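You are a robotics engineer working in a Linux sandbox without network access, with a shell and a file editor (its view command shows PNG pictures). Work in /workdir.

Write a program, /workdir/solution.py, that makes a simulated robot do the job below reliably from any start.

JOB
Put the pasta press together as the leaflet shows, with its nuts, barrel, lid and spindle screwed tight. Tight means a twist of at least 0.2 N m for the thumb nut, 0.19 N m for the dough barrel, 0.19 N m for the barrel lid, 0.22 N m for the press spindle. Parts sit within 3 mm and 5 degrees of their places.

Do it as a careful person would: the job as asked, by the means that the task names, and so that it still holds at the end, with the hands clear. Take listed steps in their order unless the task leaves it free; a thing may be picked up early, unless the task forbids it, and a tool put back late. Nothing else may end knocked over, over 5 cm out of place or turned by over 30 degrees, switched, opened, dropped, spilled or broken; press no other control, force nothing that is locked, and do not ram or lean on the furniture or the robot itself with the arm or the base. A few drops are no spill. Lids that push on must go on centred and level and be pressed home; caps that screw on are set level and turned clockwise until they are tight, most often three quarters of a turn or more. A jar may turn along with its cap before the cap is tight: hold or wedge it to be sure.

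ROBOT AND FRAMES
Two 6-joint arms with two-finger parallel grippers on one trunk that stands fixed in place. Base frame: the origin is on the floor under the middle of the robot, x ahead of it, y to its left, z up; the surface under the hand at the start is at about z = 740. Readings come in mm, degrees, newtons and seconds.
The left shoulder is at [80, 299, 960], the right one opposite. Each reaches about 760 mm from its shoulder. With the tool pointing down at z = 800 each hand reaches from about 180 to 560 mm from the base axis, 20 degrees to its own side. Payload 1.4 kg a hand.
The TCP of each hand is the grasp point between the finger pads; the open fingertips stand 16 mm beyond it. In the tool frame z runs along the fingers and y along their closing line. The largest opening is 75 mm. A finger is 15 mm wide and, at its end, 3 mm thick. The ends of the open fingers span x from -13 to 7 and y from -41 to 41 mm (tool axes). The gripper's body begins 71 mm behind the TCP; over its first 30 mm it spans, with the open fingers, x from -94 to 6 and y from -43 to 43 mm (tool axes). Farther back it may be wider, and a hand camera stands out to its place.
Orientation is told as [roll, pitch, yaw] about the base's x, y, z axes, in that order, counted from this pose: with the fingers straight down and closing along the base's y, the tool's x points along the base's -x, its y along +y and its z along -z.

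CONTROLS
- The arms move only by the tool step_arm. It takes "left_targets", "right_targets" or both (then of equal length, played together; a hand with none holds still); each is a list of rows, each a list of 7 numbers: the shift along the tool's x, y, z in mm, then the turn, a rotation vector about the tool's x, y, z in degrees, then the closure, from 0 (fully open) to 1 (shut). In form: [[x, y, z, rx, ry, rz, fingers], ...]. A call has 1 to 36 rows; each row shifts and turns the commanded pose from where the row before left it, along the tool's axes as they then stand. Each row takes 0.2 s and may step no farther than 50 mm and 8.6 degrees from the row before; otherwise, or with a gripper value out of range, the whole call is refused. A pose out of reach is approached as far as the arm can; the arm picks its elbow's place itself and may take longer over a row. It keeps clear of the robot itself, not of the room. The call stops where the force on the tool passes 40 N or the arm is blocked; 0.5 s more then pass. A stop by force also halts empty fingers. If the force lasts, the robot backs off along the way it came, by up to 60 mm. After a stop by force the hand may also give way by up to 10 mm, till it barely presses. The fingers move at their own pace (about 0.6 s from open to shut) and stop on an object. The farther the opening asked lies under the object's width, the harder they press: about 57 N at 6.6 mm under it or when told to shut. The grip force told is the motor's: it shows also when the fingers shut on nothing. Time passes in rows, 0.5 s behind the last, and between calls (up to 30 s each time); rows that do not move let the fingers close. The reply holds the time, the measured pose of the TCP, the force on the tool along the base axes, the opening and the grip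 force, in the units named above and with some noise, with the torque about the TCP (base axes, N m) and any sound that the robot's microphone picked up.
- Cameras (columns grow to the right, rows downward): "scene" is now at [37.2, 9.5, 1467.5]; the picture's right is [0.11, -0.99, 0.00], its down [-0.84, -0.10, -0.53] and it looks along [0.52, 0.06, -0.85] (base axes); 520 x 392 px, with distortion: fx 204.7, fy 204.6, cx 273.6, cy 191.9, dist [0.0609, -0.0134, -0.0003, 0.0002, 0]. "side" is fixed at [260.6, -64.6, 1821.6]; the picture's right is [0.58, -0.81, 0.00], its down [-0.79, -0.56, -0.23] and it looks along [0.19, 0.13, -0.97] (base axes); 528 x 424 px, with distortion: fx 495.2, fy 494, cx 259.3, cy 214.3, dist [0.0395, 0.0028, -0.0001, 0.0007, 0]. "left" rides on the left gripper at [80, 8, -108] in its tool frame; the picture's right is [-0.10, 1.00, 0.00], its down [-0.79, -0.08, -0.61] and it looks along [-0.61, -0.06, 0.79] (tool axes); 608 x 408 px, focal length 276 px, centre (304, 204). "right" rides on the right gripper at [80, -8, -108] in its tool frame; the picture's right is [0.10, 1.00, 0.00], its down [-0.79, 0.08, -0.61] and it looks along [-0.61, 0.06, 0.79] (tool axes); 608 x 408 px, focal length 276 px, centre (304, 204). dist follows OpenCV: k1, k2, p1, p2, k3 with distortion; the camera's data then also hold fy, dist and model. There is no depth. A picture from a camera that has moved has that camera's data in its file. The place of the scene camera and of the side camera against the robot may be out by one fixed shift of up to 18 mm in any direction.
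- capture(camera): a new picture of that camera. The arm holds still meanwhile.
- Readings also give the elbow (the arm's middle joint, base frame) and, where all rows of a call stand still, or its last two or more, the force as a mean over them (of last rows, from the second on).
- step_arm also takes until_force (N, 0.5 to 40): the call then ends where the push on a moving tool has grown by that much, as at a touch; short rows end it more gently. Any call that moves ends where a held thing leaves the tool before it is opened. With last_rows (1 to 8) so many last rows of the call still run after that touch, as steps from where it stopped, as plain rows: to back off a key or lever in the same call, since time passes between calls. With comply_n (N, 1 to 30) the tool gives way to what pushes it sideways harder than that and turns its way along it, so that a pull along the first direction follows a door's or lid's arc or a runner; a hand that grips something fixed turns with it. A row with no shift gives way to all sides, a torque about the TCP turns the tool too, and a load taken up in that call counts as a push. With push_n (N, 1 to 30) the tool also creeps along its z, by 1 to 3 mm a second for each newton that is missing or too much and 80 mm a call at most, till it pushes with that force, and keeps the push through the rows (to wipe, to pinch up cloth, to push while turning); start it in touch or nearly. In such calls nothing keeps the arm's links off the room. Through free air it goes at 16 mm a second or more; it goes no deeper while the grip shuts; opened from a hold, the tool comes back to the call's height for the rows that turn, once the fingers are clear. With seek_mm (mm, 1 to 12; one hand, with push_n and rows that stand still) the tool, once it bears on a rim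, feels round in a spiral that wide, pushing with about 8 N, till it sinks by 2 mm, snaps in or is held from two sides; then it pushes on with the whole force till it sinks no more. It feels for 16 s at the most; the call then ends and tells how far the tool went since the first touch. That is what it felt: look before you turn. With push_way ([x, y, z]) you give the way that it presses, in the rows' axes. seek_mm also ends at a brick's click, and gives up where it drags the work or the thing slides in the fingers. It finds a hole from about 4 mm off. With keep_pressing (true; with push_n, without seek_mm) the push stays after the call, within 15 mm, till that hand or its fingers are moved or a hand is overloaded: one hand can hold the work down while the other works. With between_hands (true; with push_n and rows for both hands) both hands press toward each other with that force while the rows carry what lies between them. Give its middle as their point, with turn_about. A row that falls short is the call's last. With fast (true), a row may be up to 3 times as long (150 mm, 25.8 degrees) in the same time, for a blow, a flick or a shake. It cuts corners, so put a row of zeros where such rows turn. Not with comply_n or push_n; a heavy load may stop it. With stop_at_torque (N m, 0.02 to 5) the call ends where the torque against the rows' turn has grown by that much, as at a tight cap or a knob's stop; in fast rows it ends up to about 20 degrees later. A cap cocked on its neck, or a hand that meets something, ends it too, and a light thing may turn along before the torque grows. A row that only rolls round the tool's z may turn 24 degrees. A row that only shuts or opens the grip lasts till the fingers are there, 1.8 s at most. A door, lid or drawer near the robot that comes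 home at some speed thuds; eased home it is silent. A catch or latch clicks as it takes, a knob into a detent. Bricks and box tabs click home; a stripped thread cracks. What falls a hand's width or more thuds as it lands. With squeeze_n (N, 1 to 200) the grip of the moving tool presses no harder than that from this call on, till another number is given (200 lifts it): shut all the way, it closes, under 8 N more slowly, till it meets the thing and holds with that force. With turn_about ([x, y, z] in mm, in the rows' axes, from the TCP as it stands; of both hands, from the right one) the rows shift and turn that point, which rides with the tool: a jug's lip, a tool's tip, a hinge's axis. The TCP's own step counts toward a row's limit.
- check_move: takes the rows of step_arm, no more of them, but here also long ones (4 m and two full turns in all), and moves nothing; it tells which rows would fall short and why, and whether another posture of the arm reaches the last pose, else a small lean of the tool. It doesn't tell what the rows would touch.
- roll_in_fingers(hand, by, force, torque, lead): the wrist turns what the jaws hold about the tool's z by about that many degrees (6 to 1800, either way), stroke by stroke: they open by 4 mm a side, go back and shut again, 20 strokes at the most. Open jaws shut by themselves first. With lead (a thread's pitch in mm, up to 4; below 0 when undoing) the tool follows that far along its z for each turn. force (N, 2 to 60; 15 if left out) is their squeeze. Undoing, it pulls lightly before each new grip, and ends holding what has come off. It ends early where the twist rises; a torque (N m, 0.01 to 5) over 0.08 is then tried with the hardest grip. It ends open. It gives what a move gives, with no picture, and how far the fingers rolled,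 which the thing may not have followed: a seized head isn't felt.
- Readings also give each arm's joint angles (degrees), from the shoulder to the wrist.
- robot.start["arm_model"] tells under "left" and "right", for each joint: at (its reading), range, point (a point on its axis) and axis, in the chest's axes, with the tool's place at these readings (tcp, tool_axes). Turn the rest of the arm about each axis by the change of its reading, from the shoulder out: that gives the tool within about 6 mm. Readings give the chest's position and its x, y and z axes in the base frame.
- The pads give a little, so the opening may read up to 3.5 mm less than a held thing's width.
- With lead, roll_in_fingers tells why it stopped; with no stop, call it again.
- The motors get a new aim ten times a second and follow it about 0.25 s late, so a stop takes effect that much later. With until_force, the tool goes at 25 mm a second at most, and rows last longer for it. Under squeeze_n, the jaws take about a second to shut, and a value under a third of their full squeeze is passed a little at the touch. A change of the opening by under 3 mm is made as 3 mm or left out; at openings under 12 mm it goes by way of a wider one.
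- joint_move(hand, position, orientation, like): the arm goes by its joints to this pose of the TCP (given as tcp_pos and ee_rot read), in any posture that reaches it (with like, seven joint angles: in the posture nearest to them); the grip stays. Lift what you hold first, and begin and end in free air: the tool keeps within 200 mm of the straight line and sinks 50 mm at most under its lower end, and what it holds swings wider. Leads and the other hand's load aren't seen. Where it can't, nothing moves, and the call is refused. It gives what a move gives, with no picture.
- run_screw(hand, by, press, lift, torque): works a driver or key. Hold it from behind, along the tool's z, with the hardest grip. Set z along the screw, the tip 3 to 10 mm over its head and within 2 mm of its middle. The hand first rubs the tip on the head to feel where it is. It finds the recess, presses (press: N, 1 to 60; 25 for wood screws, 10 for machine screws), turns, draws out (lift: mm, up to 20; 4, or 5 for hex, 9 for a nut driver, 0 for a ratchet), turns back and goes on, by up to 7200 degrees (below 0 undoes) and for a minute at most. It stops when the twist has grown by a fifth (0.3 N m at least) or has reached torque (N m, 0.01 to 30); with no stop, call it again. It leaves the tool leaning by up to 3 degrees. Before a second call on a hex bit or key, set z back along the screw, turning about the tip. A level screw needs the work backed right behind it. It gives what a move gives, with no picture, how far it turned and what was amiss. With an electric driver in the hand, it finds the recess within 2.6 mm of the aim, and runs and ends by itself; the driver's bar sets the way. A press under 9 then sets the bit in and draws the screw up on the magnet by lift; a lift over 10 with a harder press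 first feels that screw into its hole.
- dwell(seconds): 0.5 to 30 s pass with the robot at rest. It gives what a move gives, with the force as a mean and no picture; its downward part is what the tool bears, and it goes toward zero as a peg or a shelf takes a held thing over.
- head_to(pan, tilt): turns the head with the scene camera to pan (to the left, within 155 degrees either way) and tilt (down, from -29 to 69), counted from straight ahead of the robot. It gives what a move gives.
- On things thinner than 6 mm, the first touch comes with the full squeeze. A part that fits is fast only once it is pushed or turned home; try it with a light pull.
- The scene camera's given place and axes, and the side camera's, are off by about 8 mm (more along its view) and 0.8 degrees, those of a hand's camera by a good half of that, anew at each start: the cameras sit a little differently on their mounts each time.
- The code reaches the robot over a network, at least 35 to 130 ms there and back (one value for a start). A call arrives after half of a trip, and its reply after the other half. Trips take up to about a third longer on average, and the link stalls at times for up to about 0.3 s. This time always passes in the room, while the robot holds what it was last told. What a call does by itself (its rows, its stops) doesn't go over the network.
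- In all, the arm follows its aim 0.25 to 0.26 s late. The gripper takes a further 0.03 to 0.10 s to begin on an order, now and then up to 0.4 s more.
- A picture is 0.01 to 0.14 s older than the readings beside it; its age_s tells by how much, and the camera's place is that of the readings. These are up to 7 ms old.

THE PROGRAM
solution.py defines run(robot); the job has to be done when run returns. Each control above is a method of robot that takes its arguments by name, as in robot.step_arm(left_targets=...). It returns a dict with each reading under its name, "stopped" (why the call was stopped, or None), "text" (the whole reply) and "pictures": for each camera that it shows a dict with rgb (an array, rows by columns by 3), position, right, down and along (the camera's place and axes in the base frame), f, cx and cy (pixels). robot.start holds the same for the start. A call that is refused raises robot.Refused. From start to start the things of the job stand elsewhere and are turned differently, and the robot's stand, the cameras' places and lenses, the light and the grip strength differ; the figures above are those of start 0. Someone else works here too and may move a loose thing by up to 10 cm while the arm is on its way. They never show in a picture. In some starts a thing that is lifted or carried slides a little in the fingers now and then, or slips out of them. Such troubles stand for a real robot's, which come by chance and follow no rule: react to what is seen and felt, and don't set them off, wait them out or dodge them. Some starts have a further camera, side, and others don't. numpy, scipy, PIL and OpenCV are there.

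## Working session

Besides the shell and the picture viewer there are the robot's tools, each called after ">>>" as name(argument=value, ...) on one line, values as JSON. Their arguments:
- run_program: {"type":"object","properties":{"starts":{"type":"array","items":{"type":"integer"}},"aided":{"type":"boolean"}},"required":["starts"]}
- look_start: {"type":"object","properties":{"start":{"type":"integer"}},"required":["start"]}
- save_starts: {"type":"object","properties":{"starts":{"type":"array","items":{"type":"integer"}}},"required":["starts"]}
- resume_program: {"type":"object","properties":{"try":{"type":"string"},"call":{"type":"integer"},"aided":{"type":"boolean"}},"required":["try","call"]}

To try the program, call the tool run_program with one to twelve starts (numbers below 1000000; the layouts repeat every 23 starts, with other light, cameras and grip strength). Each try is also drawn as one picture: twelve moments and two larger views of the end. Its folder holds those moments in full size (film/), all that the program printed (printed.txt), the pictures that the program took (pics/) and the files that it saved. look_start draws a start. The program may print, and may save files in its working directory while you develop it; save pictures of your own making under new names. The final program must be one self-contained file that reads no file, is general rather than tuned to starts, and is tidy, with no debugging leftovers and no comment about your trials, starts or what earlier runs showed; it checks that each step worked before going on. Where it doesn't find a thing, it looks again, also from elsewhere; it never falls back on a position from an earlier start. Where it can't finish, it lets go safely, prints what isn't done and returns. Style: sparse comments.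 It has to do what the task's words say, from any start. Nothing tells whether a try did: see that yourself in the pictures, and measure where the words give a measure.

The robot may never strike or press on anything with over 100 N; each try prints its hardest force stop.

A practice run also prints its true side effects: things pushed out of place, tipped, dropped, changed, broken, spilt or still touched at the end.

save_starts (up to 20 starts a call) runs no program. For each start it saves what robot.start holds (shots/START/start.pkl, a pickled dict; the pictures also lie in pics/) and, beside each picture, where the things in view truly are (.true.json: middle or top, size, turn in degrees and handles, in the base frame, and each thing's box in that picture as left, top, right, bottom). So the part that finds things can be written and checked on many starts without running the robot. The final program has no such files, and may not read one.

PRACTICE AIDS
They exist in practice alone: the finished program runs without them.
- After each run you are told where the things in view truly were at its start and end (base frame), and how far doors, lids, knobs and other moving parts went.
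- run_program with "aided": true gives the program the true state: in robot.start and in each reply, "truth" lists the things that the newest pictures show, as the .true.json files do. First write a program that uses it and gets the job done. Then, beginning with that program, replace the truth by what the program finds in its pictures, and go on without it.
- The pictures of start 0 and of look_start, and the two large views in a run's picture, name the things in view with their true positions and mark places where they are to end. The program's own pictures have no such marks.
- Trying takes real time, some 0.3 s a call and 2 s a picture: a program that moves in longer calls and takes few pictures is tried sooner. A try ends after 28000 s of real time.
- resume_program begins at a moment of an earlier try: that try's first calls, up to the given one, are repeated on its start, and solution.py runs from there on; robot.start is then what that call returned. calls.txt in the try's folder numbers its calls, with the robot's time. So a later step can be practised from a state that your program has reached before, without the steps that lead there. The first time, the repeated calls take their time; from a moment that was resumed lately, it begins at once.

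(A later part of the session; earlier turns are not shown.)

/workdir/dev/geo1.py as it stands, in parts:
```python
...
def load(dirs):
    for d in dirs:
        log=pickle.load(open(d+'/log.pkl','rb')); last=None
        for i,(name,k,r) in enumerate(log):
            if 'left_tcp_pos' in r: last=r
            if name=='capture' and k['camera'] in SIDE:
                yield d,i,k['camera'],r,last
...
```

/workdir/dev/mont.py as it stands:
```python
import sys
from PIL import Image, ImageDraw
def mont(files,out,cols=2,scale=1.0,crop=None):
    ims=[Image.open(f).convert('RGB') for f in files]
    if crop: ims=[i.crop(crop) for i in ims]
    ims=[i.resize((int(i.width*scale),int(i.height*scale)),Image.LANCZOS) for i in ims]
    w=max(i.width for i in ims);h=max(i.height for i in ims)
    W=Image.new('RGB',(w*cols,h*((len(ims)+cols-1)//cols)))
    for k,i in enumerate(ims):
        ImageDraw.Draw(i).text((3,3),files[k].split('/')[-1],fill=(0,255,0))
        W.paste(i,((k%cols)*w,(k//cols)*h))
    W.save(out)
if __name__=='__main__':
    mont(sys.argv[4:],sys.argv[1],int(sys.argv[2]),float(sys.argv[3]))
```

>>> run_program(starts=[0,1,2,3,4,5,6,7,8,9,10,11], aided=true)

```text
start 0: the program ran to its end; ended at 73 s after 64 calls; force stops 0; side effects: none; picture: runs/008_start0/film.png
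truly, at the start (base frame, mm): pasta press base middle [519.0, 35.0, 787.0], turned 95.0 degrees; pasta dish middle [489.0, 215.0, 753.0], turned -42.0 degrees; three-armed plate middle [621.0, -182.0, 749.0], turned -90.0 degrees; wooden leg middle [403.0, -51.0, 770.0], turned -82.0 degrees; wooden leg middle [661.0, 99.0, 770.0], turned 109.0 degrees; wooden leg middle [477.0, -94.0, 770.0], turned -2.0 degrees; pasta die middle [377.0, 368.0, 749.0], turned 38.0 degrees; dough piston middle [640.0, 167.0, 761.0], turned -167.0 degrees; dough barrel middle [324.0, 207.0, 778.0], turned -172.0 degrees; barrel lid middle [516.0, 426.0, 751.0], turned -76.0 degrees; press spindle middle [410.0, -117.0, 767.0], turned -87.0 degrees; thumb nut middle [321.0, -63.0, 747.0], turned 126.0 degrees; thumb nut middle [273.0, -3.0, 747.0], turned -128.0 degrees; thumb nut middle [414.0, -239.0, 747.0], turned -38.0 degrees; spindle holder middle [525.0, -315.0, 755.0], turned -90.0 degrees; small reamer cone middle [565.0, -495.0, 760.0], turned -90.0 degrees
truly, at the end (base frame, mm): pasta press base middle [519.0, 35.0, 787.0], turned 95.0 degrees; pasta dish middle [489.0, 215.0, 753.0], turned -42.0 degrees; three-armed plate middle [621.0, -182.0, 749.0], turned -90.0 degrees; wooden leg middle [403.0, -51.0, 770.0], turned -82.0 degrees; wooden leg middle [661.0, 99.0, 770.0], turned 109.0 degrees; wooden leg middle [477.0, -94.0, 770.0], turned -2.0 degrees; pasta die middle [377.0, 368.0, 749.0], turned 38.0 degrees; dough piston middle [640.0, 167.0, 761.0], turned -167.0 degrees; dough barrel middle [324.0, 207.0, 778.0], turned -172.0 degrees; barrel lid middle [516.0, 426.0, 751.0], turned -76.0 degrees; press spindle middle [410.0, -117.0, 767.0], turned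 -87.0 degrees; thumb nut middle [321.0, -63.0, 747.0], turned 126.0 degrees; thumb nut middle [273.0, -3.0, 747.0], turned -128.0 degrees; thumb nut middle [414.0, -239.0, 747.0], turned -38.0 degrees; fine juice sieve middle [500.0, -635.0, 753.0], turned -90.0 degrees; small reamer cone middle [565.0, -495.0, 760.0], turned -90.0 degrees

start 1: the program ran to its end; ended at 75 s after 64 calls; force stops 0; side effects: none; picture: runs/008_start1/film.png
truly, at the start (base frame, mm): pasta press base middle [428.0, -169.0, 787.0], turned 2.0 degrees; pasta dish middle [258.0, -55.0, 753.0], turned -100.0 degrees; three-armed plate middle [618.0, -318.0, 749.0], turned -108.0 degrees; wooden leg middle [484.0, -345.0, 770.0], turned 168.0 degrees; wooden leg middle [419.0, -489.0, 770.0], turned -131.0 degrees; wooden leg middle [628.0, -467.0, 770.0], turned 142.0 degrees; pasta die middle [504.0, 79.0, 749.0], turned 63.0 degrees; dough piston middle [410.0, 151.0, 761.0], turned -11.0 degrees; dough barrel middle [610.0, -57.0, 778.0], turned -4.0 degrees; barrel lid middle [644.0, 109.0, 751.0], turned -143.0 degrees; press spindle middle [631.0, -543.0, 767.0], turned 50.0 degrees; thumb nut middle [324.0, -301.0, 747.0], turned 99.0 degrees; thumb nut middle [432.0, -360.0, 747.0], turned 115.0 degrees; thumb nut middle [452.0, -411.0, 747.0], turned 102.0 degrees; spindle holder middle [525.0, -465.0, 755.0], turned -90.0 degrees
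truly, at the end (base frame, mm): pasta press base middle [428.0, -169.0, 787.0], turned 2.0 degrees; pasta dish middle [258.0, -55.0, 753.0], turned -100.0 degrees; three-armed plate middle [618.0, -318.0, 749.0], turned -108.0 degrees; wooden leg middle [484.0, -345.0, 770.0], turned 168.0 degrees; wooden leg middle [419.0, -489.0, 770.0], turned -131.0 degrees; wooden leg middle [628.0, -467.0, 770.0], turned 142.0 degrees; pasta die middle [504.0, 79.0, 749.0], turned 63.0 degrees; dough piston middle [410.0, 151.0, 761.0], turned -11.0 degrees; dough barrel middle [610.0, -57.0, 778.0], turned -4.0 degrees; barrel lid middle [644.0, 109.0, 751.0], turned -143.0 degrees; press spindle middle [631.0, -543.0, 767.0], turned 50.0 degrees; thumb nut middle [324.0, -301.0, 747.0], turned 99.0 degrees; thumb nut middle [432.0, -360.0, 747.0], turned 115.0 degrees; thumb nut middle [452.0, -411.0, 747.0], turned 102.0 degrees; spindle holder middle [525.0, -465.0, 755.0], turned -90.0 degrees; small reamer cone middle [565.0, -645.0, 760.0], turned -90.0 degrees

start 2: the program ran to its end; ended at 73 s after 64 calls; force stops 0; side effects: none; picture: runs/008_start2/film.png
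truly, at the start (base frame, mm): pasta press base middle [528.0, -167.0, 787.0], turned 11.0 degrees; pasta dish middle [308.0, 30.0, 753.0], turned 72.0 degrees; three-armed plate middle [294.0, -202.0, 749.0], turned 95.0 degrees; wooden leg middle [548.0, -369.0, 770.0], turned -125.0 degrees; wooden leg middle [471.0, -338.0, 770.0], turned 147.0 degrees; wooden leg middle [350.0, -333.0, 770.0], turned -47.0 degrees; pasta die middle [386.0, 243.0, 749.0], turned -108.0 degrees; dough piston middle [419.0, 159.0, 761.0], turned 94.0 degrees; dough barrel middle [645.0, 119.0, 778.0], turned -67.0 degrees; barrel lid middle [323.0, 151.0, 751.0], turned 152.0 degrees; press spindle middle [613.0, -572.0, 767.0], turned 149.0 degrees; thumb nut middle [618.0, -321.0, 747.0], turned 115.0 degrees; thumb nut middle [484.0, -408.0, 747.0], turned -177.0 degrees; thumb nut middle [681.0, -299.0, 747.0], turned 46.0 degrees; spindle holder middle [525.0, -465.0, 755.0], turned -90.0 degrees; small reamer cone middle [565.0, -645.0, 760.0], turned -90.0 degrees
truly, at the end (base frame, mm): pasta press base middle [528.0, -167.0, 787.0], turned 11.0 degrees; pasta dish middle [308.0, 30.0, 753.0], turned 72.0 degrees; three-armed plate middle [294.0, -202.0, 749.0], turned 95.0 degrees; wooden leg middle [548.0, -369.0, 770.0], turned -125.0 degrees; wooden leg middle [471.0, -338.0, 770.0], turned 147.0 degrees; wooden leg middle [350.0, -333.0, 770.0], turned -47.0 degrees; pasta die middle [386.0, 243.0, 749.0], turned -108.0 degrees; dough piston middle [419.0, 159.0, 761.0], turned 94.0 degrees; dough barrel middle [645.0, 119.0, 778.0], turned -67.0 degrees; barrel lid middle [323.0, 151.0, 751.0], turned 152.0 degrees; press spindle middle [613.0, -572.0,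 767.0], turned 149.0 degrees; thumb nut middle [618.0, -321.0, 747.0], turned 115.0 degrees; thumb nut middle [484.0, -408.0, 747.0], turned -177.0 degrees; thumb nut middle [681.0, -299.0, 747.0], turned 46.0 degrees; spindle holder middle [525.0, -465.0, 755.0], turned -90.0 degrees; small reamer cone middle [565.0, -645.0, 760.0], turned -90.0 degrees

start 3: the program ran to its end; ended at 73 s after 64 calls; force stops 0; side effects: none; picture: runs/008_start3/film.png
truly, at the start (base frame, mm): pasta press base middle [638.0, -174.0, 787.0], turned 175.0 degrees; pasta dish middle [377.0, -145.0, 753.0], turned 109.0 degrees; three-armed plate middle [693.0, -384.0, 749.0], turned -97.0 degrees; wooden leg middle [486.0, -146.0, 770.0], turned 9.0 degrees; wooden leg middle [524.0, -600.0, 770.0], turned 126.0 degrees; wooden leg middle [512.0, -291.0, 770.0], turned 137.0 degrees; pasta die middle [511.0, 127.0, 749.0], turned -72.0 degrees; dough piston middle [534.0, -14.0, 761.0], turned -88.0 degrees; dough barrel middle [445.0, 38.0, 778.0], turned -27.0 degrees; barrel lid middle [598.0, 85.0, 751.0], turned 168.0 degrees; press spindle middle [341.0, -405.0, 767.0], turned 49.0 degrees; thumb nut middle [529.0, -351.0, 747.0], turned -166.0 degrees; thumb nut middle [477.0, -203.0, 747.0], turned 161.0 degrees; thumb nut middle [502.0, -479.0, 747.0], turned 25.0 degrees; spindle holder middle [575.0, -515.0, 755.0], turned -90.0 degrees
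truly, at the end (base frame, mm): pasta press base middle [638.0, -174.0, 787.0], turned 175.0 degrees; pasta dish middle [377.0, -145.0, 753.0], turned 109.0 degrees; three-armed plate middle [693.0, -384.0, 749.0], turned -97.0 degrees; wooden leg middle [486.0, -146.0, 770.0], turned 9.0 degrees; wooden leg middle [524.0, -600.0, 770.0], turned 126.0 degrees; wooden leg middle [512.0, -291.0, 770.0], turned 137.0 degrees; pasta die middle [511.0, 127.0, 749.0], turned -72.0 degrees; dough piston middle [534.0, -14.0, 761.0], turned -88.0 degrees; dough barrel middle [445.0, 38.0, 778.0], turned -27.0 degrees; barrel lid middle [598.0, 85.0, 751.0], turned 168.0 degrees; press spindle middle [341.0, -405.0, 767.0], turned 49.0 degrees; thumb nut middle [529.0, -351.0, 747.0], turned -166.0 degrees; thumb nut middle [477.0, -203.0, 747.0], turned 161.0 degrees; thumb nut middle [502.0, -479.0, 747.0], turned 25.0 degrees; spindle holder middle [575.0, -515.0, 755.0], turned -90.0 degrees

start 4: the program ran to its end; ended at 75 s after 64 calls; force stops 0; side effects: none; picture: runs/008_start4/film.png
truly, at the start (base frame, mm): pasta press base middle [503.0, 20.0, 787.0], turned -101.0 degrees; pasta dish middle [485.0, 428.0, 753.0], turned -136.0 degrees; three-armed plate middle [630.0, -168.0, 749.0], turned -86.0 degrees; wooden leg middle [610.0, -356.0, 770.0], turned -138.0 degrees; wooden leg middle [367.0, 28.0, 770.0], turned -6.0 degrees; wooden leg middle [310.0, -7.0, 770.0], turned -24.0 degrees; pasta die middle [271.0, 56.0, 749.0], turned 101.0 degrees; dough piston middle [409.0, 219.0, 761.0], turned -26.0 degrees; dough barrel middle [676.0, -6.0, 778.0], turned 144.0 degrees; barrel lid middle [592.0, 250.0, 751.0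], turned 92.0 degrees; press spindle middle [457.0, -156.0, 767.0], turned 115.0 degrees; thumb nut middle [528.0, -156.0, 747.0], turned -43.0 degrees; thumb nut middle [515.0, -404.0, 747.0], turned 16.0 degrees; thumb nut middle [242.0, -180.0, 747.0], turned 38.0 degrees; spindle holder middle [525.0, -315.0, 755.0], turned -90.0 degrees
truly, at the end (base frame, mm): pasta press base middle [503.0, 20.0, 787.0], turned -101.0 degrees; pasta dish middle [485.0, 428.0, 753.0], turned -136.0 degrees; three-armed plate middle [630.0, -168.0, 749.0], turned -86.0 degrees; wooden leg middle [610.0, -356.0, 770.0], turned -138.0 degrees; wooden leg middle [367.0, 28.0, 770.0], turned -6.0 degrees; wooden leg middle [310.0, -7.0, 770.0], turned -24.0 degrees; pasta die middle [271.0, 56.0, 749.0], turned 101.0 degrees; dough piston middle [409.0, 219.0, 761.0], turned -26.0 degrees; dough barrel middle [676.0, -6.0, 778.0], turned 144.0 degrees; barrel lid middle [592.0, 250.0, 751.0], turned 92.0 degrees; press spindle middle [457.0, -156.0, 767.0], turned 115.0 degrees; thumb nut middle [528.0, -156.0, 747.0], turned -43.0 degrees; thumb nut middle [515.0, -404.0, 747.0], turned 16.0 degrees; thumb nut middle [242.0, -180.0, 747.0], turned 38.0 degrees; fine juice sieve middle [500.0, -635.0, 753.0], turned -90.0 degrees; small reamer cone middle [565.0, -495.0, 760.0], turned -90.0 degrees

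start 5: the program ran to its end; ended at 78 s after 64 calls; force stops 0; side effects: none; picture: runs/008_start5/film.png
truly, at the start (base frame, mm): pasta press base middle [520.0, -18.0, 787.0], turned -89.0 degrees; pasta dish middle [522.0, 347.0, 753.0], turned 10.0 degrees; three-armed plate middle [646.0, -216.0, 749.0], turned -86.0 degrees; wooden leg middle [345.0, -135.0, 770.0], turned -58.0 degrees; wooden leg middle [495.0, -211.0, 770.0], turned -118.0 degrees; wooden leg middle [537.0, -143.0, 770.0], turned -24.0 degrees; pasta die middle [408.0, 126.0, 749.0], turned 35.0 degrees; dough piston middle [658.0, 56.0, 761.0], turned 170.0 degrees; dough barrel middle [528.0, 226.0, 778.0], turned -5.0 degrees; barrel lid middle [661.0, 302.0, 751.0], turned 166.0 degrees; press spindle middle [388.0, -368.0, 767.0], turned 114.0 degrees; thumb nut middle [421.0, -464.0, 747.0], turned -34.0 degrees; thumb nut middle [380.0, -206.0, 747.0], turned -32.0 degrees; thumb nut middle [439.0, -169.0, 747.0], turned 22.0 degrees; spindle holder middle [525.0, -365.0, 755.0], turned -90.0 degrees; small reamer cone middle [565.0, -545.0, 760.0], turned -90.0 degrees
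truly, at the end (base frame, mm): pasta press base middle [520.0, -18.0, 787.0], turned -89.0 degrees; pasta dish middle [522.0, 347.0, 753.0], turned 10.0 degrees; three-armed plate middle [646.0, -216.0, 749.0], turned -86.0 degrees; wooden leg middle [345.0, -135.0, 770.0], turned -58.0 degrees; wooden leg middle [495.0, -211.0, 770.0], turned -118.0 degrees; wooden leg middle [537.0, -143.0, 770.0], turned -24.0 degrees; pasta die middle [408.0, 126.0, 749.0], turned 35.0 degrees; dough piston middle [658.0, 56.0, 761.0], turned 170.0 degrees; dough barrel middle [528.0, 226.0, 778.0], turned -5.0 degrees; barrel lid middle [661.0, 302.0, 751.0], turned 166.0 degrees; press spindle middle [388.0, -368.0, 767.0], turned 114.0 degrees; thumb nut middle [421.0, -464.0, 747.0], turned -34.0 degrees; thumb nut middle [380.0, -206.0, 747.0], turned -32.0 degrees; thumb nut middle [439.0, -169.0, 747.0], turned 22.0 degrees; fine juice sieve middle [500.0, -685.0, 753.0], turned -90.0 degrees; spindle holder middle [525.0, -365.0, 755.0], turned -90.0 degrees

start 6: the program ran to its end; ended at 75 s after 64 calls; force stops 0; side effects: none; picture: runs/008_start6/film.png
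truly, at the start (base frame, mm): pasta press base middle [578.0, -135.0, 787.0], turned -4.0 degrees; pasta dish middle [445.0, 87.0, 753.0], turned 116.0 degrees; three-armed plate middle [644.0, -339.0, 749.0], turned -95.0 degrees; wooden leg middle [541.0, -326.0, 770.0], turned 66.0 degrees; wooden leg middle [449.0, -58.0, 770.0], turned -70.0 degrees; wooden leg middle [437.0, -472.0, 770.0], turned -74.0 degrees; pasta die middle [499.0, 226.0, 749.0], turned 27.0 degrees; dough piston middle [669.0, 122.0, 761.0], turned -135.0 degrees; dough barrel middle [604.0, 15.0, 778.0], turned -60.0 degrees; barrel lid middle [663.0, 216.0, 751.0], turned 177.0 degrees; press spindle middle [484.0, -359.0, 767.0], turned 88.0 degrees; thumb nut middle [316.0, -170.0, 747.0], turned 54.0 degrees; thumb nut middle [396.0, -132.0, 747.0], turned -75.0 degrees; thumb nut middle [403.0, -321.0, 747.0], turned -147.0 degrees
truly, at the end (base frame, mm): pasta press base middle [578.0, -135.0, 787.0], turned -4.0 degrees; pasta dish middle [445.0, 87.0, 753.0], turned 116.0 degrees; three-armed plate middle [644.0, -339.0, 749.0], turned -95.0 degrees; wooden leg middle [541.0, -326.0, 770.0], turned 66.0 degrees; wooden leg middle [449.0, -58.0, 770.0], turned -70.0 degrees; wooden leg middle [437.0, -472.0, 770.0], turned -74.0 degrees; pasta die middle [499.0, 226.0, 749.0], turned 27.0 degrees; dough piston middle [669.0, 122.0, 761.0], turned -135.0 degrees; dough barrel middle [604.0, 15.0, 778.0], turned -60.0 degrees; barrel lid middle [663.0, 216.0, 751.0], turned 177.0 degrees; press spindle middle [484.0, -359.0, 767.0], turned 88.0 degrees; thumb nut middle [316.0, -170.0, 747.0], turned 54.0 degrees; thumb nut middle [396.0, -132.0, 747.0], turned -75.0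 degrees; thumb nut middle [403.0, -321.0, 747.0], turned -147.0 degrees; spindle holder middle [525.0, -465.0, 755.0], turned -90.0 degrees; small reamer cone middle [565.0, -645.0, 760.0], turned -90.0 degrees

start 7: the program ran to its end; ended at 75 s after 64 calls; force stops 0; side effects: none; picture: runs/008_start7/film.png
truly, at the start (base frame, mm): pasta press base middle [520.0, 70.0, 787.0], turned -90.0 degrees; pasta dish middle [353.0, 65.0, 753.0], turned -85.0 degrees; three-armed plate middle [552.0, -142.0, 749.0], turned -87.0 degrees; wooden leg middle [647.0, -34.0, 770.0], turned 94.0 degrees; wooden leg middle [470.0, -342.0, 770.0], turned -16.0 degrees; wooden leg middle [698.0, -205.0, 770.0], turned 152.0 degrees; pasta die middle [350.0, 269.0, 749.0], turned -176.0 degrees; dough piston middle [444.0, 203.0, 761.0], turned 62.0 degrees; dough barrel middle [633.0, 249.0, 778.0], turned 140.0 degrees; barrel lid middle [566.0, 353.0, 751.0], turned -148.0 degrees; press spindle middle [271.0, -105.0, 767.0], turned 128.0 degrees; thumb nut middle [380.0, -108.0, 747.0], turned 176.0 degrees; thumb nut middle [292.0, -280.0, 747.0], turned -134.0 degrees; thumb nut middle [678.0, -276.0, 747.0], turned -42.0 degrees; fine juice sieve middle [500.0, -585.0, 753.0], turned -90.0 degrees; small reamer cone middle [565.0, -445.0, 760.0], turned -90.0 degrees
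truly, at the end (base frame, mm): pasta press base middle [520.0, 70.0, 787.0], turned -90.0 degrees; pasta dish middle [353.0, 65.0, 753.0], turned -85.0 degrees; three-armed plate middle [552.0, -142.0, 749.0], turned -87.0 degrees; wooden leg middle [647.0, -34.0, 770.0], turned 94.0 degrees; wooden leg middle [470.0, -342.0, 770.0], turned -16.0 degrees; wooden leg middle [698.0, -205.0, 770.0], turned 152.0 degrees; pasta die middle [350.0, 269.0, 749.0], turned -176.0 degrees; dough piston middle [444.0, 203.0, 761.0], turned 62.0 degrees; dough barrel middle [633.0, 249.0, 778.0], turned 140.0 degrees; barrel lid middle [566.0, 353.0, 751.0], turned -148.0 degrees; press spindle middle [271.0, -105.0, 767.0], turned 128.0 degrees; thumb nut middle [380.0, -108.0, 747.0], turned 176.0 degrees; thumb nut middle [292.0, -280.0, 747.0], turned -134.0 degrees; thumb nut middle [678.0, -276.0, 747.0], turned -42.0 degrees; fine juice sieve middle [500.0, -585.0, 753.0], turned -90.0 degrees; small reamer cone middle [565.0, -445.0, 760.0], turned -90.0 degrees

start 8: the program ran to its end; ended at 73 s after 64 calls; force stops 0; side effects: none; picture: runs/008_start8/film.png
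truly, at the start (base frame, mm): pasta press base middle [524.0, 17.0, 787.0], turned -97.0 degrees; pasta dish middle [563.0, 195.0, 753.0], turned -77.0 degrees; three-armed plate middle [669.0, -167.0, 749.0], turned -91.0 degrees; wooden leg middle [532.0, -178.0, 770.0], turned -55.0 degrees; wooden leg middle [353.0, -47.0, 770.0], turned -172.0 degrees; wooden leg middle [305.0, -102.0, 770.0], turned 97.0 degrees; pasta die middle [709.0, 197.0, 749.0], turned 11.0 degrees; dough piston middle [411.0, 196.0, 761.0], turned -15.0 degrees; dough barrel middle [697.0, 91.0, 778.0], turned 22.0 degrees; barrel lid middle [569.0, 321.0, 751.0], turned -44.0 degrees; press spindle middle [793.0, -281.0, 767.0], turned -89.0 degrees; thumb nut middle [534.0, -115.0, 747.0], turned 156.0 degrees; thumb nut middle [492.0, -284.0, 747.0], turned -57.0 degrees; thumb nut middle [387.0, -322.0, 747.0], turned -81.0 degrees; spindle holder middle [575.0, -315.0, 755.0], turned -90.0 degrees; fine juice sieve middle [550.0, -635.0, 753.0], turned -90.0 degrees
truly, at the end (base frame, mm): pasta press base middle [524.0, 17.0, 787.0], turned -97.0 degrees; pasta dish middle [563.0, 195.0, 753.0], turned -77.0 degrees; three-armed plate middle [669.0, -167.0, 749.0], turned -91.0 degrees; wooden leg middle [532.0, -178.0, 770.0], turned -55.0 degrees; wooden leg middle [353.0, -47.0, 770.0], turned -172.0 degrees; wooden leg middle [305.0, -102.0, 770.0], turned 97.0 degrees; pasta die middle [709.0, 197.0, 749.0], turned 11.0 degrees; dough piston middle [411.0, 196.0, 761.0], turned -15.0 degrees; dough barrel middle [697.0, 91.0, 778.0], turned 22.0 degrees; barrel lid middle [569.0, 321.0, 751.0], turned -44.0 degrees; press spindle middle [793.0, -281.0, 767.0],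 turned -89.0 degrees; thumb nut middle [534.0, -115.0, 747.0], turned 156.0 degrees; thumb nut middle [492.0, -284.0, 747.0], turned -57.0 degrees; thumb nut middle [387.0, -322.0, 747.0], turned -81.0 degrees; fine juice sieve middle [550.0, -635.0, 753.0], turned -90.0 degrees; small reamer cone middle [615.0, -495.0, 760.0], turned -90.0 degrees

start 9: the program ran to its end; ended at 76 s after 64 calls; force stops 0; side effects: none; picture: runs/008_start9/film.png
truly, at the start (base frame, mm): pasta press base middle [559.0, 28.0, 787.0], turned -86.0 degrees; pasta dish middle [455.0, 199.0, 753.0], turned 104.0 degrees; three-armed plate middle [652.0, -152.0, 749.0], turned -90.0 degrees; wooden leg middle [489.0, -173.0, 770.0], turned 34.0 degrees; wooden leg middle [628.0, -260.0, 770.0], turned 122.0 degrees; wooden leg middle [340.0, 50.0, 770.0], turned -91.0 degrees; pasta die middle [272.0, 91.0, 749.0], turned -42.0 degrees; dough piston middle [579.0, 219.0, 761.0], turned -116.0 degrees; dough barrel middle [707.0, 366.0, 778.0], turned 105.0 degrees; barrel lid middle [441.0, 332.0, 751.0], turned -53.0 degrees; press spindle middle [462.0, -273.0, 767.0], turned 120.0 degrees; thumb nut middle [444.0, -384.0, 747.0], turned -100.0 degrees; thumb nut middle [411.0, 45.0, 747.0], turned 131.0 degrees; thumb nut middle [490.0, -95.0, 747.0], turned 152.0 degrees; spindle holder middle [525.0, -315.0, 755.0], turned -90.0 degrees; small reamer cone middle [565.0, -495.0, 760.0], turned -90.0 degrees
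truly, at the end (base frame, mm): pasta press base middle [559.0, 28.0, 787.0], turned -86.0 degrees; pasta dish middle [455.0, 199.0, 753.0], turned 104.0 degrees; three-armed plate middle [652.0, -152.0, 749.0], turned -90.0 degrees; wooden leg middle [489.0, -173.0, 770.0], turned 34.0 degrees; wooden leg middle [628.0, -260.0, 770.0], turned 122.0 degrees; wooden leg middle [340.0, 50.0, 770.0], turned -91.0 degrees; pasta die middle [272.0, 91.0, 749.0], turned -42.0 degrees; dough piston middle [579.0, 219.0, 761.0], turned -116.0 degrees; dough barrel middle [707.0, 366.0, 778.0], turned 105.0 degrees; barrel lid middle [441.0, 332.0, 751.0], turned -53.0 degrees; press spindle middle [462.0, -273.0, 767.0], turned 120.0 degrees; thumb nut middle [444.0, -384.0, 747.0], turned -100.0 degrees; thumb nut middle [411.0, 45.0, 747.0], turned 131.0 degrees; thumb nut middle [490.0, -95.0, 747.0], turned 152.0 degrees; fine juice sieve middle [500.0, -635.0, 753.0], turned -90.0 degrees; small reamer cone middle [565.0, -495.0, 760.0], turned -90.0 degrees

start 10: the program ran to its end; ended at 78 s after 64 calls; force stops 0; side effects: none; picture: runs/008_start10/film.png
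truly, at the start (base frame, mm): pasta press base middle [597.0, 64.0, 787.0], turned 95.0 degrees; pasta dish middle [311.0, 190.0, 753.0], turned -89.0 degrees; three-armed plate middle [647.0, -162.0, 749.0], turned -104.0 degrees; wooden leg middle [447.0, -228.0, 770.0], turned 176.0 degrees; wooden leg middle [715.0, 76.0, 770.0], turned -17.0 degrees; wooden leg middle [462.0, 89.0, 770.0], turned -61.0 degrees; pasta die middle [523.0, 190.0, 749.0], turned -179.0 degrees; dough piston middle [473.0, 268.0, 761.0], turned 129.0 degrees; dough barrel middle [529.0, 409.0, 778.0], turned -106.0 degrees; barrel lid middle [673.0, 295.0, 751.0], turned -128.0 degrees; press spindle middle [721.0, -325.0, 767.0], turned -56.0 degrees; thumb nut middle [546.0, -391.0, 747.0], turned -2.0 degrees; thumb nut middle [468.0, -69.0, 747.0], turned -14.0 degrees; thumb nut middle [524.0, -176.0, 747.0], turned 98.0 degrees; spindle holder middle [575.0, -315.0, 755.0], turned -90.0 degrees; fine juice sieve middle [550.0, -635.0, 753.0], turned -90.0 degrees
truly, at the end (base frame, mm): pasta press base middle [597.0, 64.0, 787.0], turned 95.0 degrees; pasta dish middle [311.0, 190.0, 753.0], turned -89.0 degrees; three-armed plate middle [647.0, -162.0, 749.0], turned -104.0 degrees; wooden leg middle [447.0, -228.0, 770.0], turned 176.0 degrees; wooden leg middle [715.0, 76.0, 770.0], turned -17.0 degrees; wooden leg middle [462.0, 89.0, 770.0], turned -61.0 degrees; pasta die middle [523.0, 190.0, 749.0], turned -179.0 degrees; dough piston middle [473.0, 268.0, 761.0], turned 129.0 degrees; dough barrel middle [529.0, 409.0, 778.0], turned -106.0 degrees; barrel lid middle [673.0, 295.0, 751.0], turned -128.0 degrees; press spindle middle [721.0, -325.0, 767.0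], turned -56.0 degrees; thumb nut middle [546.0, -391.0, 747.0], turned -2.0 degrees; thumb nut middle [468.0, -69.0, 747.0], turned -14.0 degrees; thumb nut middle [524.0, -176.0, 747.0], turned 98.0 degrees; fine juice sieve middle [550.0, -635.0, 753.0], turned -90.0 degrees

start 11: the program ran to its end; ended at 73 s after 64 calls; force stops 0; side effects: none; picture: runs/008_start11/film.png
truly, at the start (base frame, mm): pasta press base middle [618.0, 3.0, 787.0], turned -177.0 degrees; pasta dish middle [418.0, 202.0, 753.0], turned 129.0 degrees; three-armed plate middle [530.0, -203.0, 749.0], turned -90.0 degrees; wooden leg middle [734.0, -332.0, 770.0], turned 74.0 degrees; wooden leg middle [420.0, -115.0, 770.0], turned -172.0 degrees; wooden leg middle [387.0, -312.0, 770.0], turned 81.0 degrees; pasta die middle [468.0, 65.0, 749.0], turned -164.0 degrees; dough piston middle [362.0, 19.0, 761.0], turned -109.0 degrees; dough barrel middle [666.0, 184.0, 778.0], turned 25.0 degrees; barrel lid middle [611.0, 339.0, 751.0], turned -161.0 degrees; press spindle middle [449.0, -384.0, 767.0], turned 32.0 degrees; thumb nut middle [299.0, -66.0, 747.0], turned -61.0 degrees; thumb nut middle [380.0, -54.0, 747.0], turned 57.0 degrees; thumb nut middle [489.0, -57.0, 747.0], turned -153.0 degrees; spindle holder middle [525.0, -365.0, 755.0], turned -90.0 degrees; small reamer cone middle [565.0, -545.0, 760.0], turned -90.0 degrees
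truly, at the end (base frame, mm): pasta press base middle [618.0, 3.0, 787.0], turned -177.0 degrees; pasta dish middle [418.0, 202.0, 753.0], turned 129.0 degrees; three-armed plate middle [530.0, -203.0, 749.0], turned -90.0 degrees; wooden leg middle [734.0, -332.0, 770.0], turned 74.0 degrees; wooden leg middle [420.0, -115.0, 770.0], turned -172.0 degrees; wooden leg middle [387.0, -312.0, 770.0], turned 81.0 degrees; pasta die middle [468.0, 65.0, 749.0], turned -164.0 degrees; dough piston middle [362.0, 19.0, 761.0], turned -109.0 degrees; dough barrel middle [666.0, 184.0, 778.0], turned 25.0 degrees; barrel lid middle [611.0, 339.0, 751.0], turned -161.0 degrees; press spindle middle [449.0, -384.0, 767.0], turned 32.0 degrees; thumb nut middle [299.0, -66.0, 747.0], turned -61.0 degrees; thumb nut middle [380.0, -54.0, 747.0], turned 57.0 degrees; thumb nut middle [489.0, -57.0, 747.0], turned -153.0 degrees; spindle holder middle [525.0, -365.0, 755.0], turned -90.0 degrees; fine juice sieve middle [500.0, -685.0, 753.0], turned -90.0 degrees
```

```bash
cd /workdir; cat runs/008_start0/out.txt | cut -c1-250; python3 dev/mont.py /tmp/a.png 4 0.75 $(ls runs/008_start0/pics/*_left.png | tail -12)
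```

```text
jm l t 36.7 dp [ 4.8  8.9 -3.1] dq [-0.21  1.28 -0.9  -1.33 -1.78 -2.51] F [5.2, 4.5, 2.3] 
time: 36.7
left_tcp_pos: [234.8, 508.9, 996.9]
left_ee_rot: [1.8, -0.9, 47.3]
left_force: [5.2, 4.5, 2.3]
left_moment: [0.18, -0.02, 0.03]
left_finger_gap: 74.9
left_gripper_force: 0.0
left_joint angles: [-48.7, 8.9, 0.0, 91.1, 79.1, 91.8, -1.4]
left_elbow: [99.8, 346.0, 1220.9]
right_tcp_pos: [229.
jm l t 37.5 dp [-1.7  3.4  0. ] dq [ 0.16  1.   -1.    0.75 -1.04 -0.34] F [3.9, 4.9, 2.8] 
time: 37.5
left_tcp_pos: [231.3, 503.4, 990.0]
left_ee_rot: [1.0, 0.8, 45.5]
left_force: [3.9, 4.9, 2.8]
left_moment: [0.04, 0.12, 0.05]
left_finger_gap: 74.9
left_gripper_force: 0.0
left_joint angles: [-48.7, 8.9, 0.0, 92.9, 79.0, 91.1, -3.2]
left_elbow: [99.8, 346.0, 1220.9]
right_tcp_pos: [229.0,
jm r t 72.3 dp [ 5.  -8.2 -2.7] dq [ 0.22  1.4  -1.1  -1.03  1.69  2.92] F [6.0, -4.3, 3.6] 
time: 72.3
left_tcp_pos: [230.7, 501.5, 989.1]
left_ee_rot: [0.9, 1.0, 45.4]
left_force: [2.8, 2.5, 1.7]
left_moment: [0.01, 0.13, 0.03]
left_finger_gap: 74.9
left_gripper_force: 0.1
left_joint angles: [-48.6, 8.7, 0.0, 93.4, 78.9, 90.9, -3.2]
left_elbow: [100.1, 345.1, 1221.0]
right_tcp_pos: [235.0
jm r t 73.1 dp [-2.7 -1.6 -0.5] dq [-0.15  1.11 -0.91  1.14  0.97  0.55] F [3.8, -5.2, 2.5] 
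time: 73.1
left_tcp_pos: [230.6, 501.6, 989.1]
left_ee_rot: [0.9, 1.0, 45.4]
left_force: [2.7, 3.3, 2.2]
left_moment: [-0.01, 0.06, 0.03]
left_finger_gap: 74.9
left_gripper_force: 0.1
left_joint angles: [-48.6, 8.7, 0.0, 93.4, 78.9, 90.9, -3.2]
left_elbow: [99.1, 345.1, 1220.9]
right_tcp_pos: [230.3
```

View /tmp/a.png

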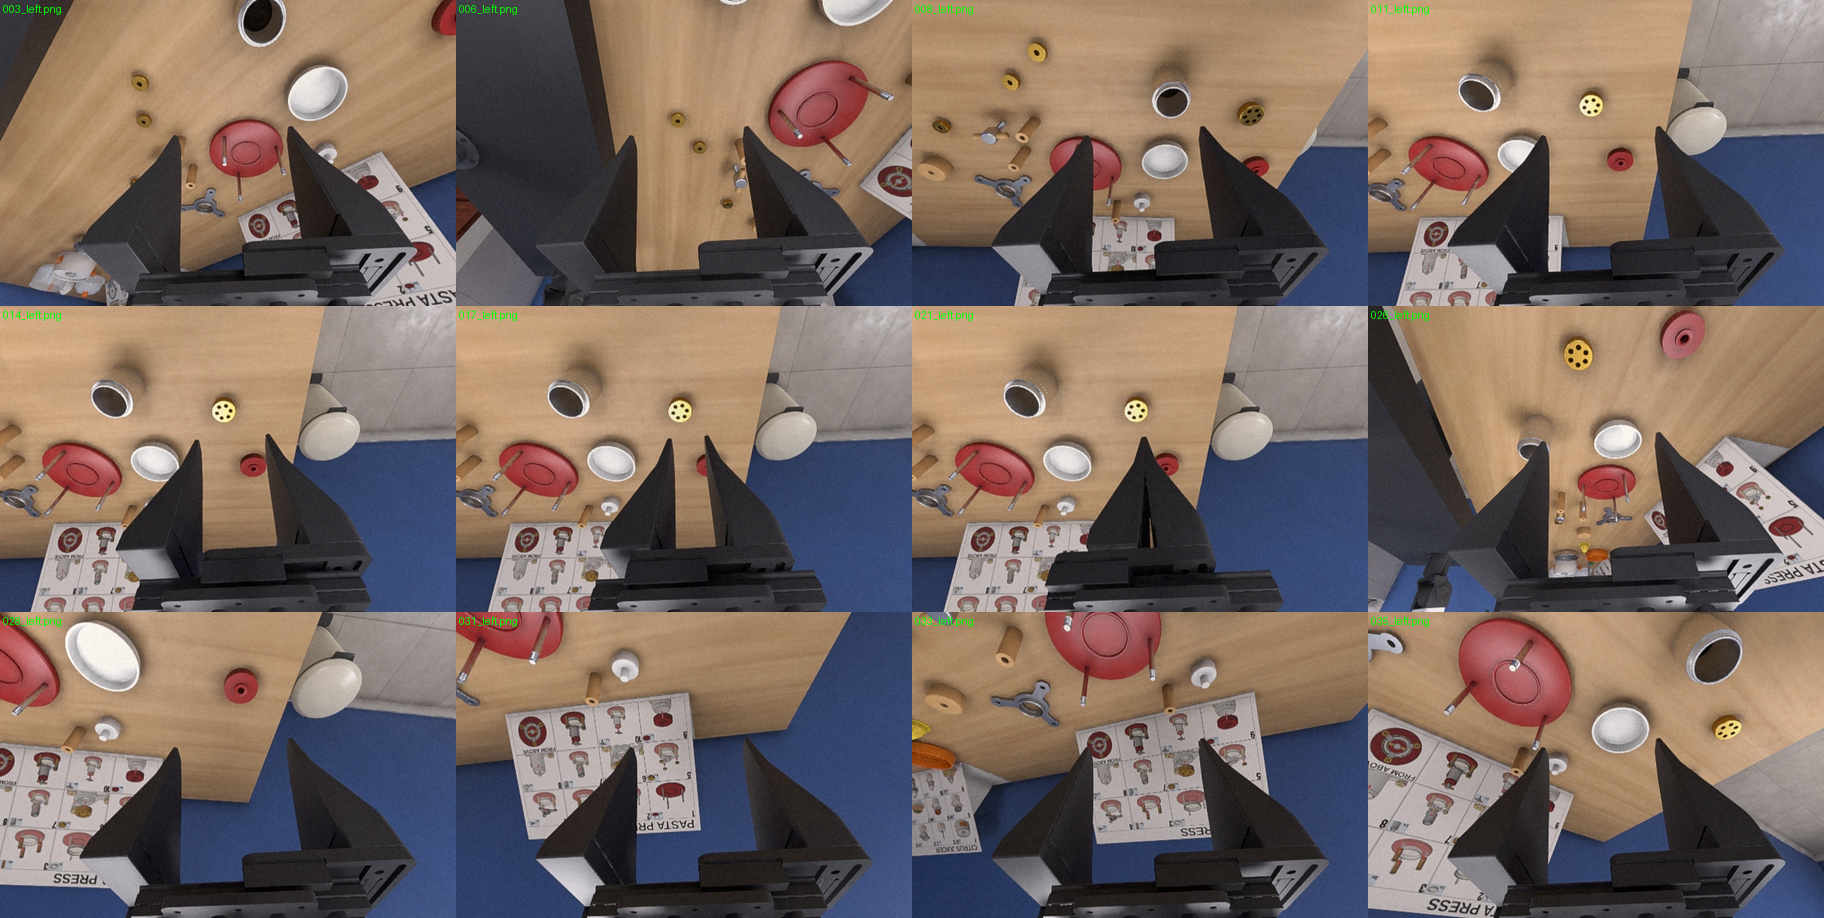

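```bash
cd /workdir; cat > dev/fing.py <<'E'
from vis0 import *
log=pickle.load(open('../runs/008_start0/log.pkl','rb'))
last=None; P=[]
for n,k,r in log:
    if 'left_tcp_pos' in r: last=r
    if n=='capture' and k['camera']=='left': P.append((last['left_finger_gap'],r['pictures']['left']['rgb']))
print([g for g,_ in P])
ims=[]
for i in (3,6):
    im=(255*(P[i][1][150:408,70:570,::-1]/255.)**.55).astype(np.uint8); im=cv2.resize(im,None,fx=3,fy=3,interpolation=cv2.INTER_CUBIC)
    for x in range(80,570,20):
        cv2.line(im,((x-70)*3+1,0),((x-70)*3+1,8),(0,0,255)); cv2.putText(im,str(x),((x-70)*3-12,22),0,.4,(0,0,255))
        for y in range(160,408,20): cv2.circle(im,((x-70)*3+1,(y-150)*3+1),1,(0,255,0),-1)
    for y in range(160,408,20): cv2.putText(im,str(y),(0,(y-150)*3+5),0,.4,(0,0,255))
    ims.append(im)
cv2.imwrite('/tmp/a.png',np.vstack(ims))
E
cd dev; python3 fing.py
```

```text
[74.9, 74.9, 74.9, 74.9, 45.1, 22.1, 0.0, 74.9, 74.9, 74.9, 74.9, 74.9]
```

View /tmp/a.png

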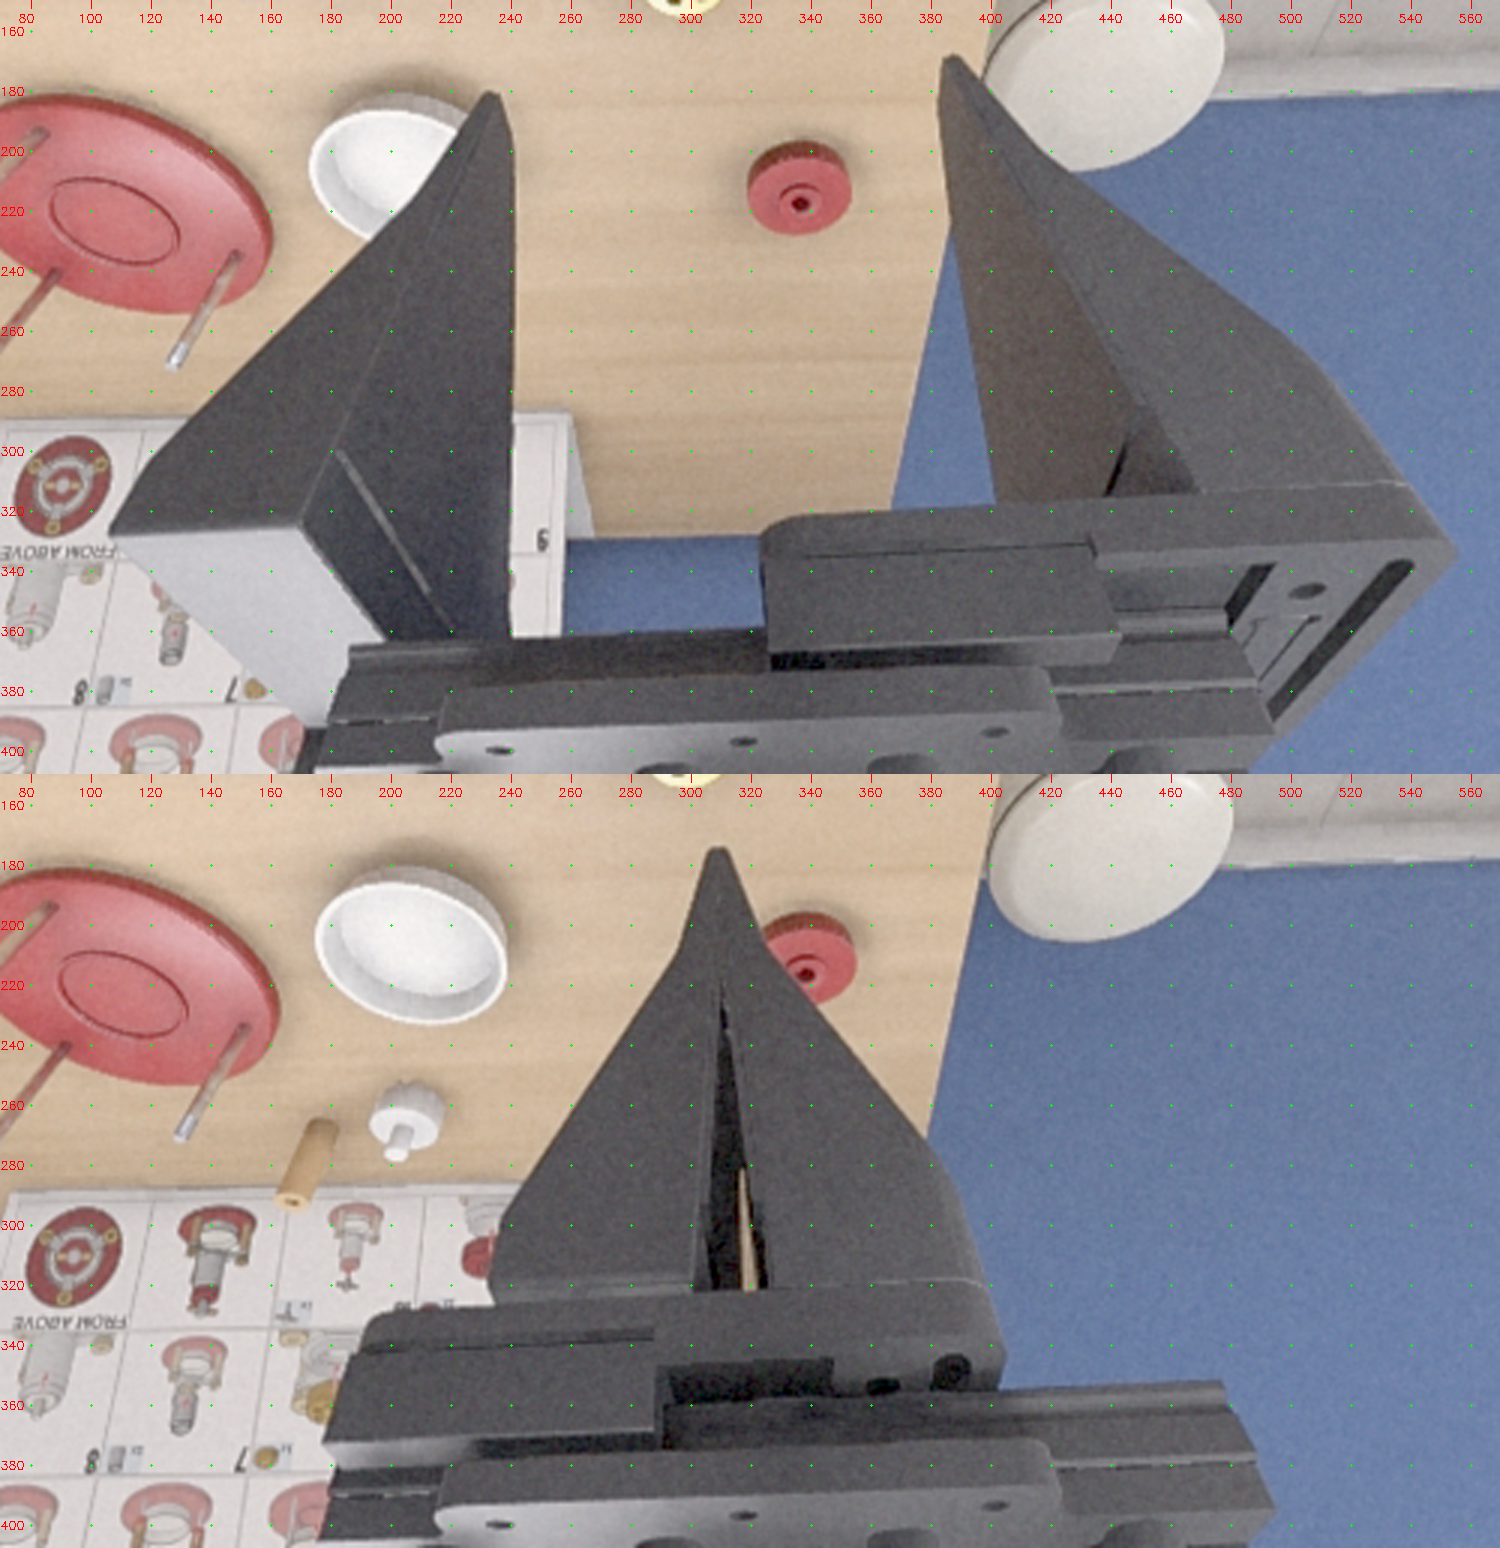

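```bash
cd /workdir/dev; ls /tmp/poses2.pkl && python3 cal1.py 2>&1 | sed -n '1,2p;/== gbt/,$p' | cut -c1-330
```

```text
/tmp/poses2.pkl
left [[-0.0995, -0.7848, -0.6117, 78.829], [0.995, -0.079, -0.0606, 7.7495], [-0.0008, -0.6147, 0.7887, -107.7173], [0.0, 0.0, 0.0, 1.0]] [0.88 0.91 0.74]
right [[0.097, -0.7865, -0.61, 79.8761], [0.9953, 0.077, 0.0591, -7.6952], [0.0005, -0.6128, 0.7902, -107.2004], [0.0, 0.0, 0.0, 1.0]] [0.49 0.99 0.45]
== gbt
0 l 21 rms [0.59 0.44 0.64 0.11 0.09 0.13] dq [ 0.2 -0.2 -0.9 -1.4  1.1  2.3] m [-2.9 -2.5  2.2  0.   0.1  0.1] g [0.67 1.49 2.73] b [0.12 0.07 0.01 0.01 0.13 0.02] t [-7.04 -1.17 -1.32  0.06 -0.62  0.19]
0 r 14 rms [0.67 0.49 0.35 0.14 0.15 0.12] dq [ 0.4  0.5 -0.6 -3.1  1.1  3.6] m [ 3.6  4.8  1.9 -0.4 -0.4 -0.3] g [0.4  1.49 3.5 ] b [ 0.17  0.02  0.03  0.06  0.13 -0.02] t [-10.97  -4.43   1.67  -0.02  -0.56   0.35]
14 l 9 rms [0.49 0.45 0.55 0.22 0.12 0.12] dq [-0.2  0.2  0.6  4.7 -0.3 -2. ] m [ 0.5  0.6  2.4 -0.3  0.   0. ] g [ 0.23 -0.39  4.61] b [0.23 0.15 0.06 0.34 0.22 0.43] t [22.08  2.25 -7.71 -0.18 -0.73 -0.23]
14 r 10 rms [0.33 0.46 0.2  0.08 0.08 0.17] dq [ 0.2 -1.  -1.1  0.4  2.2 -2.2] m [-3.5 -2.2  9.2  0.3  0.   0. ] g [1.17 3.57 4.01] b [0.18 0.1  0.02 0.3  0.12 0.51] t [ 1.35  5.83 -2.84  0.11 -0.95  0.2 ]
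5 l 9 rms [0.32 0.23 0.44 0.06 0.12 0.17] dq [-0.1  0.7  1.1  1.8  0.1  1.8] m [ 4.8  0.5 -7.4  0.4 -0.4 -0.4] g [ 0.18 -2.72 12.23] b [0.17 0.06 0.01 0.03 0.17 0.06] t [11.7   0.53 -1.54  0.1  -0.79 -0.09]
5 r 13 rms [0.6  0.57 0.3  0.17 0.09 0.11] dq [ 0.4 -0.3  0.6 -2.3  1.6  3.5] m [-5.2  0.4  2.3 -0.1  0.4  0.4] g [ 0.3  -0.2   4.86] b [ 0.2   0.08  0.07  0.05  0.14 -0.16] t [-5.35 -1.51  4.11 -0.28  0.26  0.36]
13 l 10 rms [0.69 0.47 0.5  0.24 0.11 0.12] dq [-0.2 -0.3  0.9 -0.3 -0.9  2.1] m [ 6.7 -4.3  1.9  0.3  0.  -0. ] g [0.71 0.13 8.82] b [ 0.19  0.03 -0.09 -2.33  0.19 -0.06] t [-6.75 -4.7   5.2   0.   -0.83 -0.17]
```

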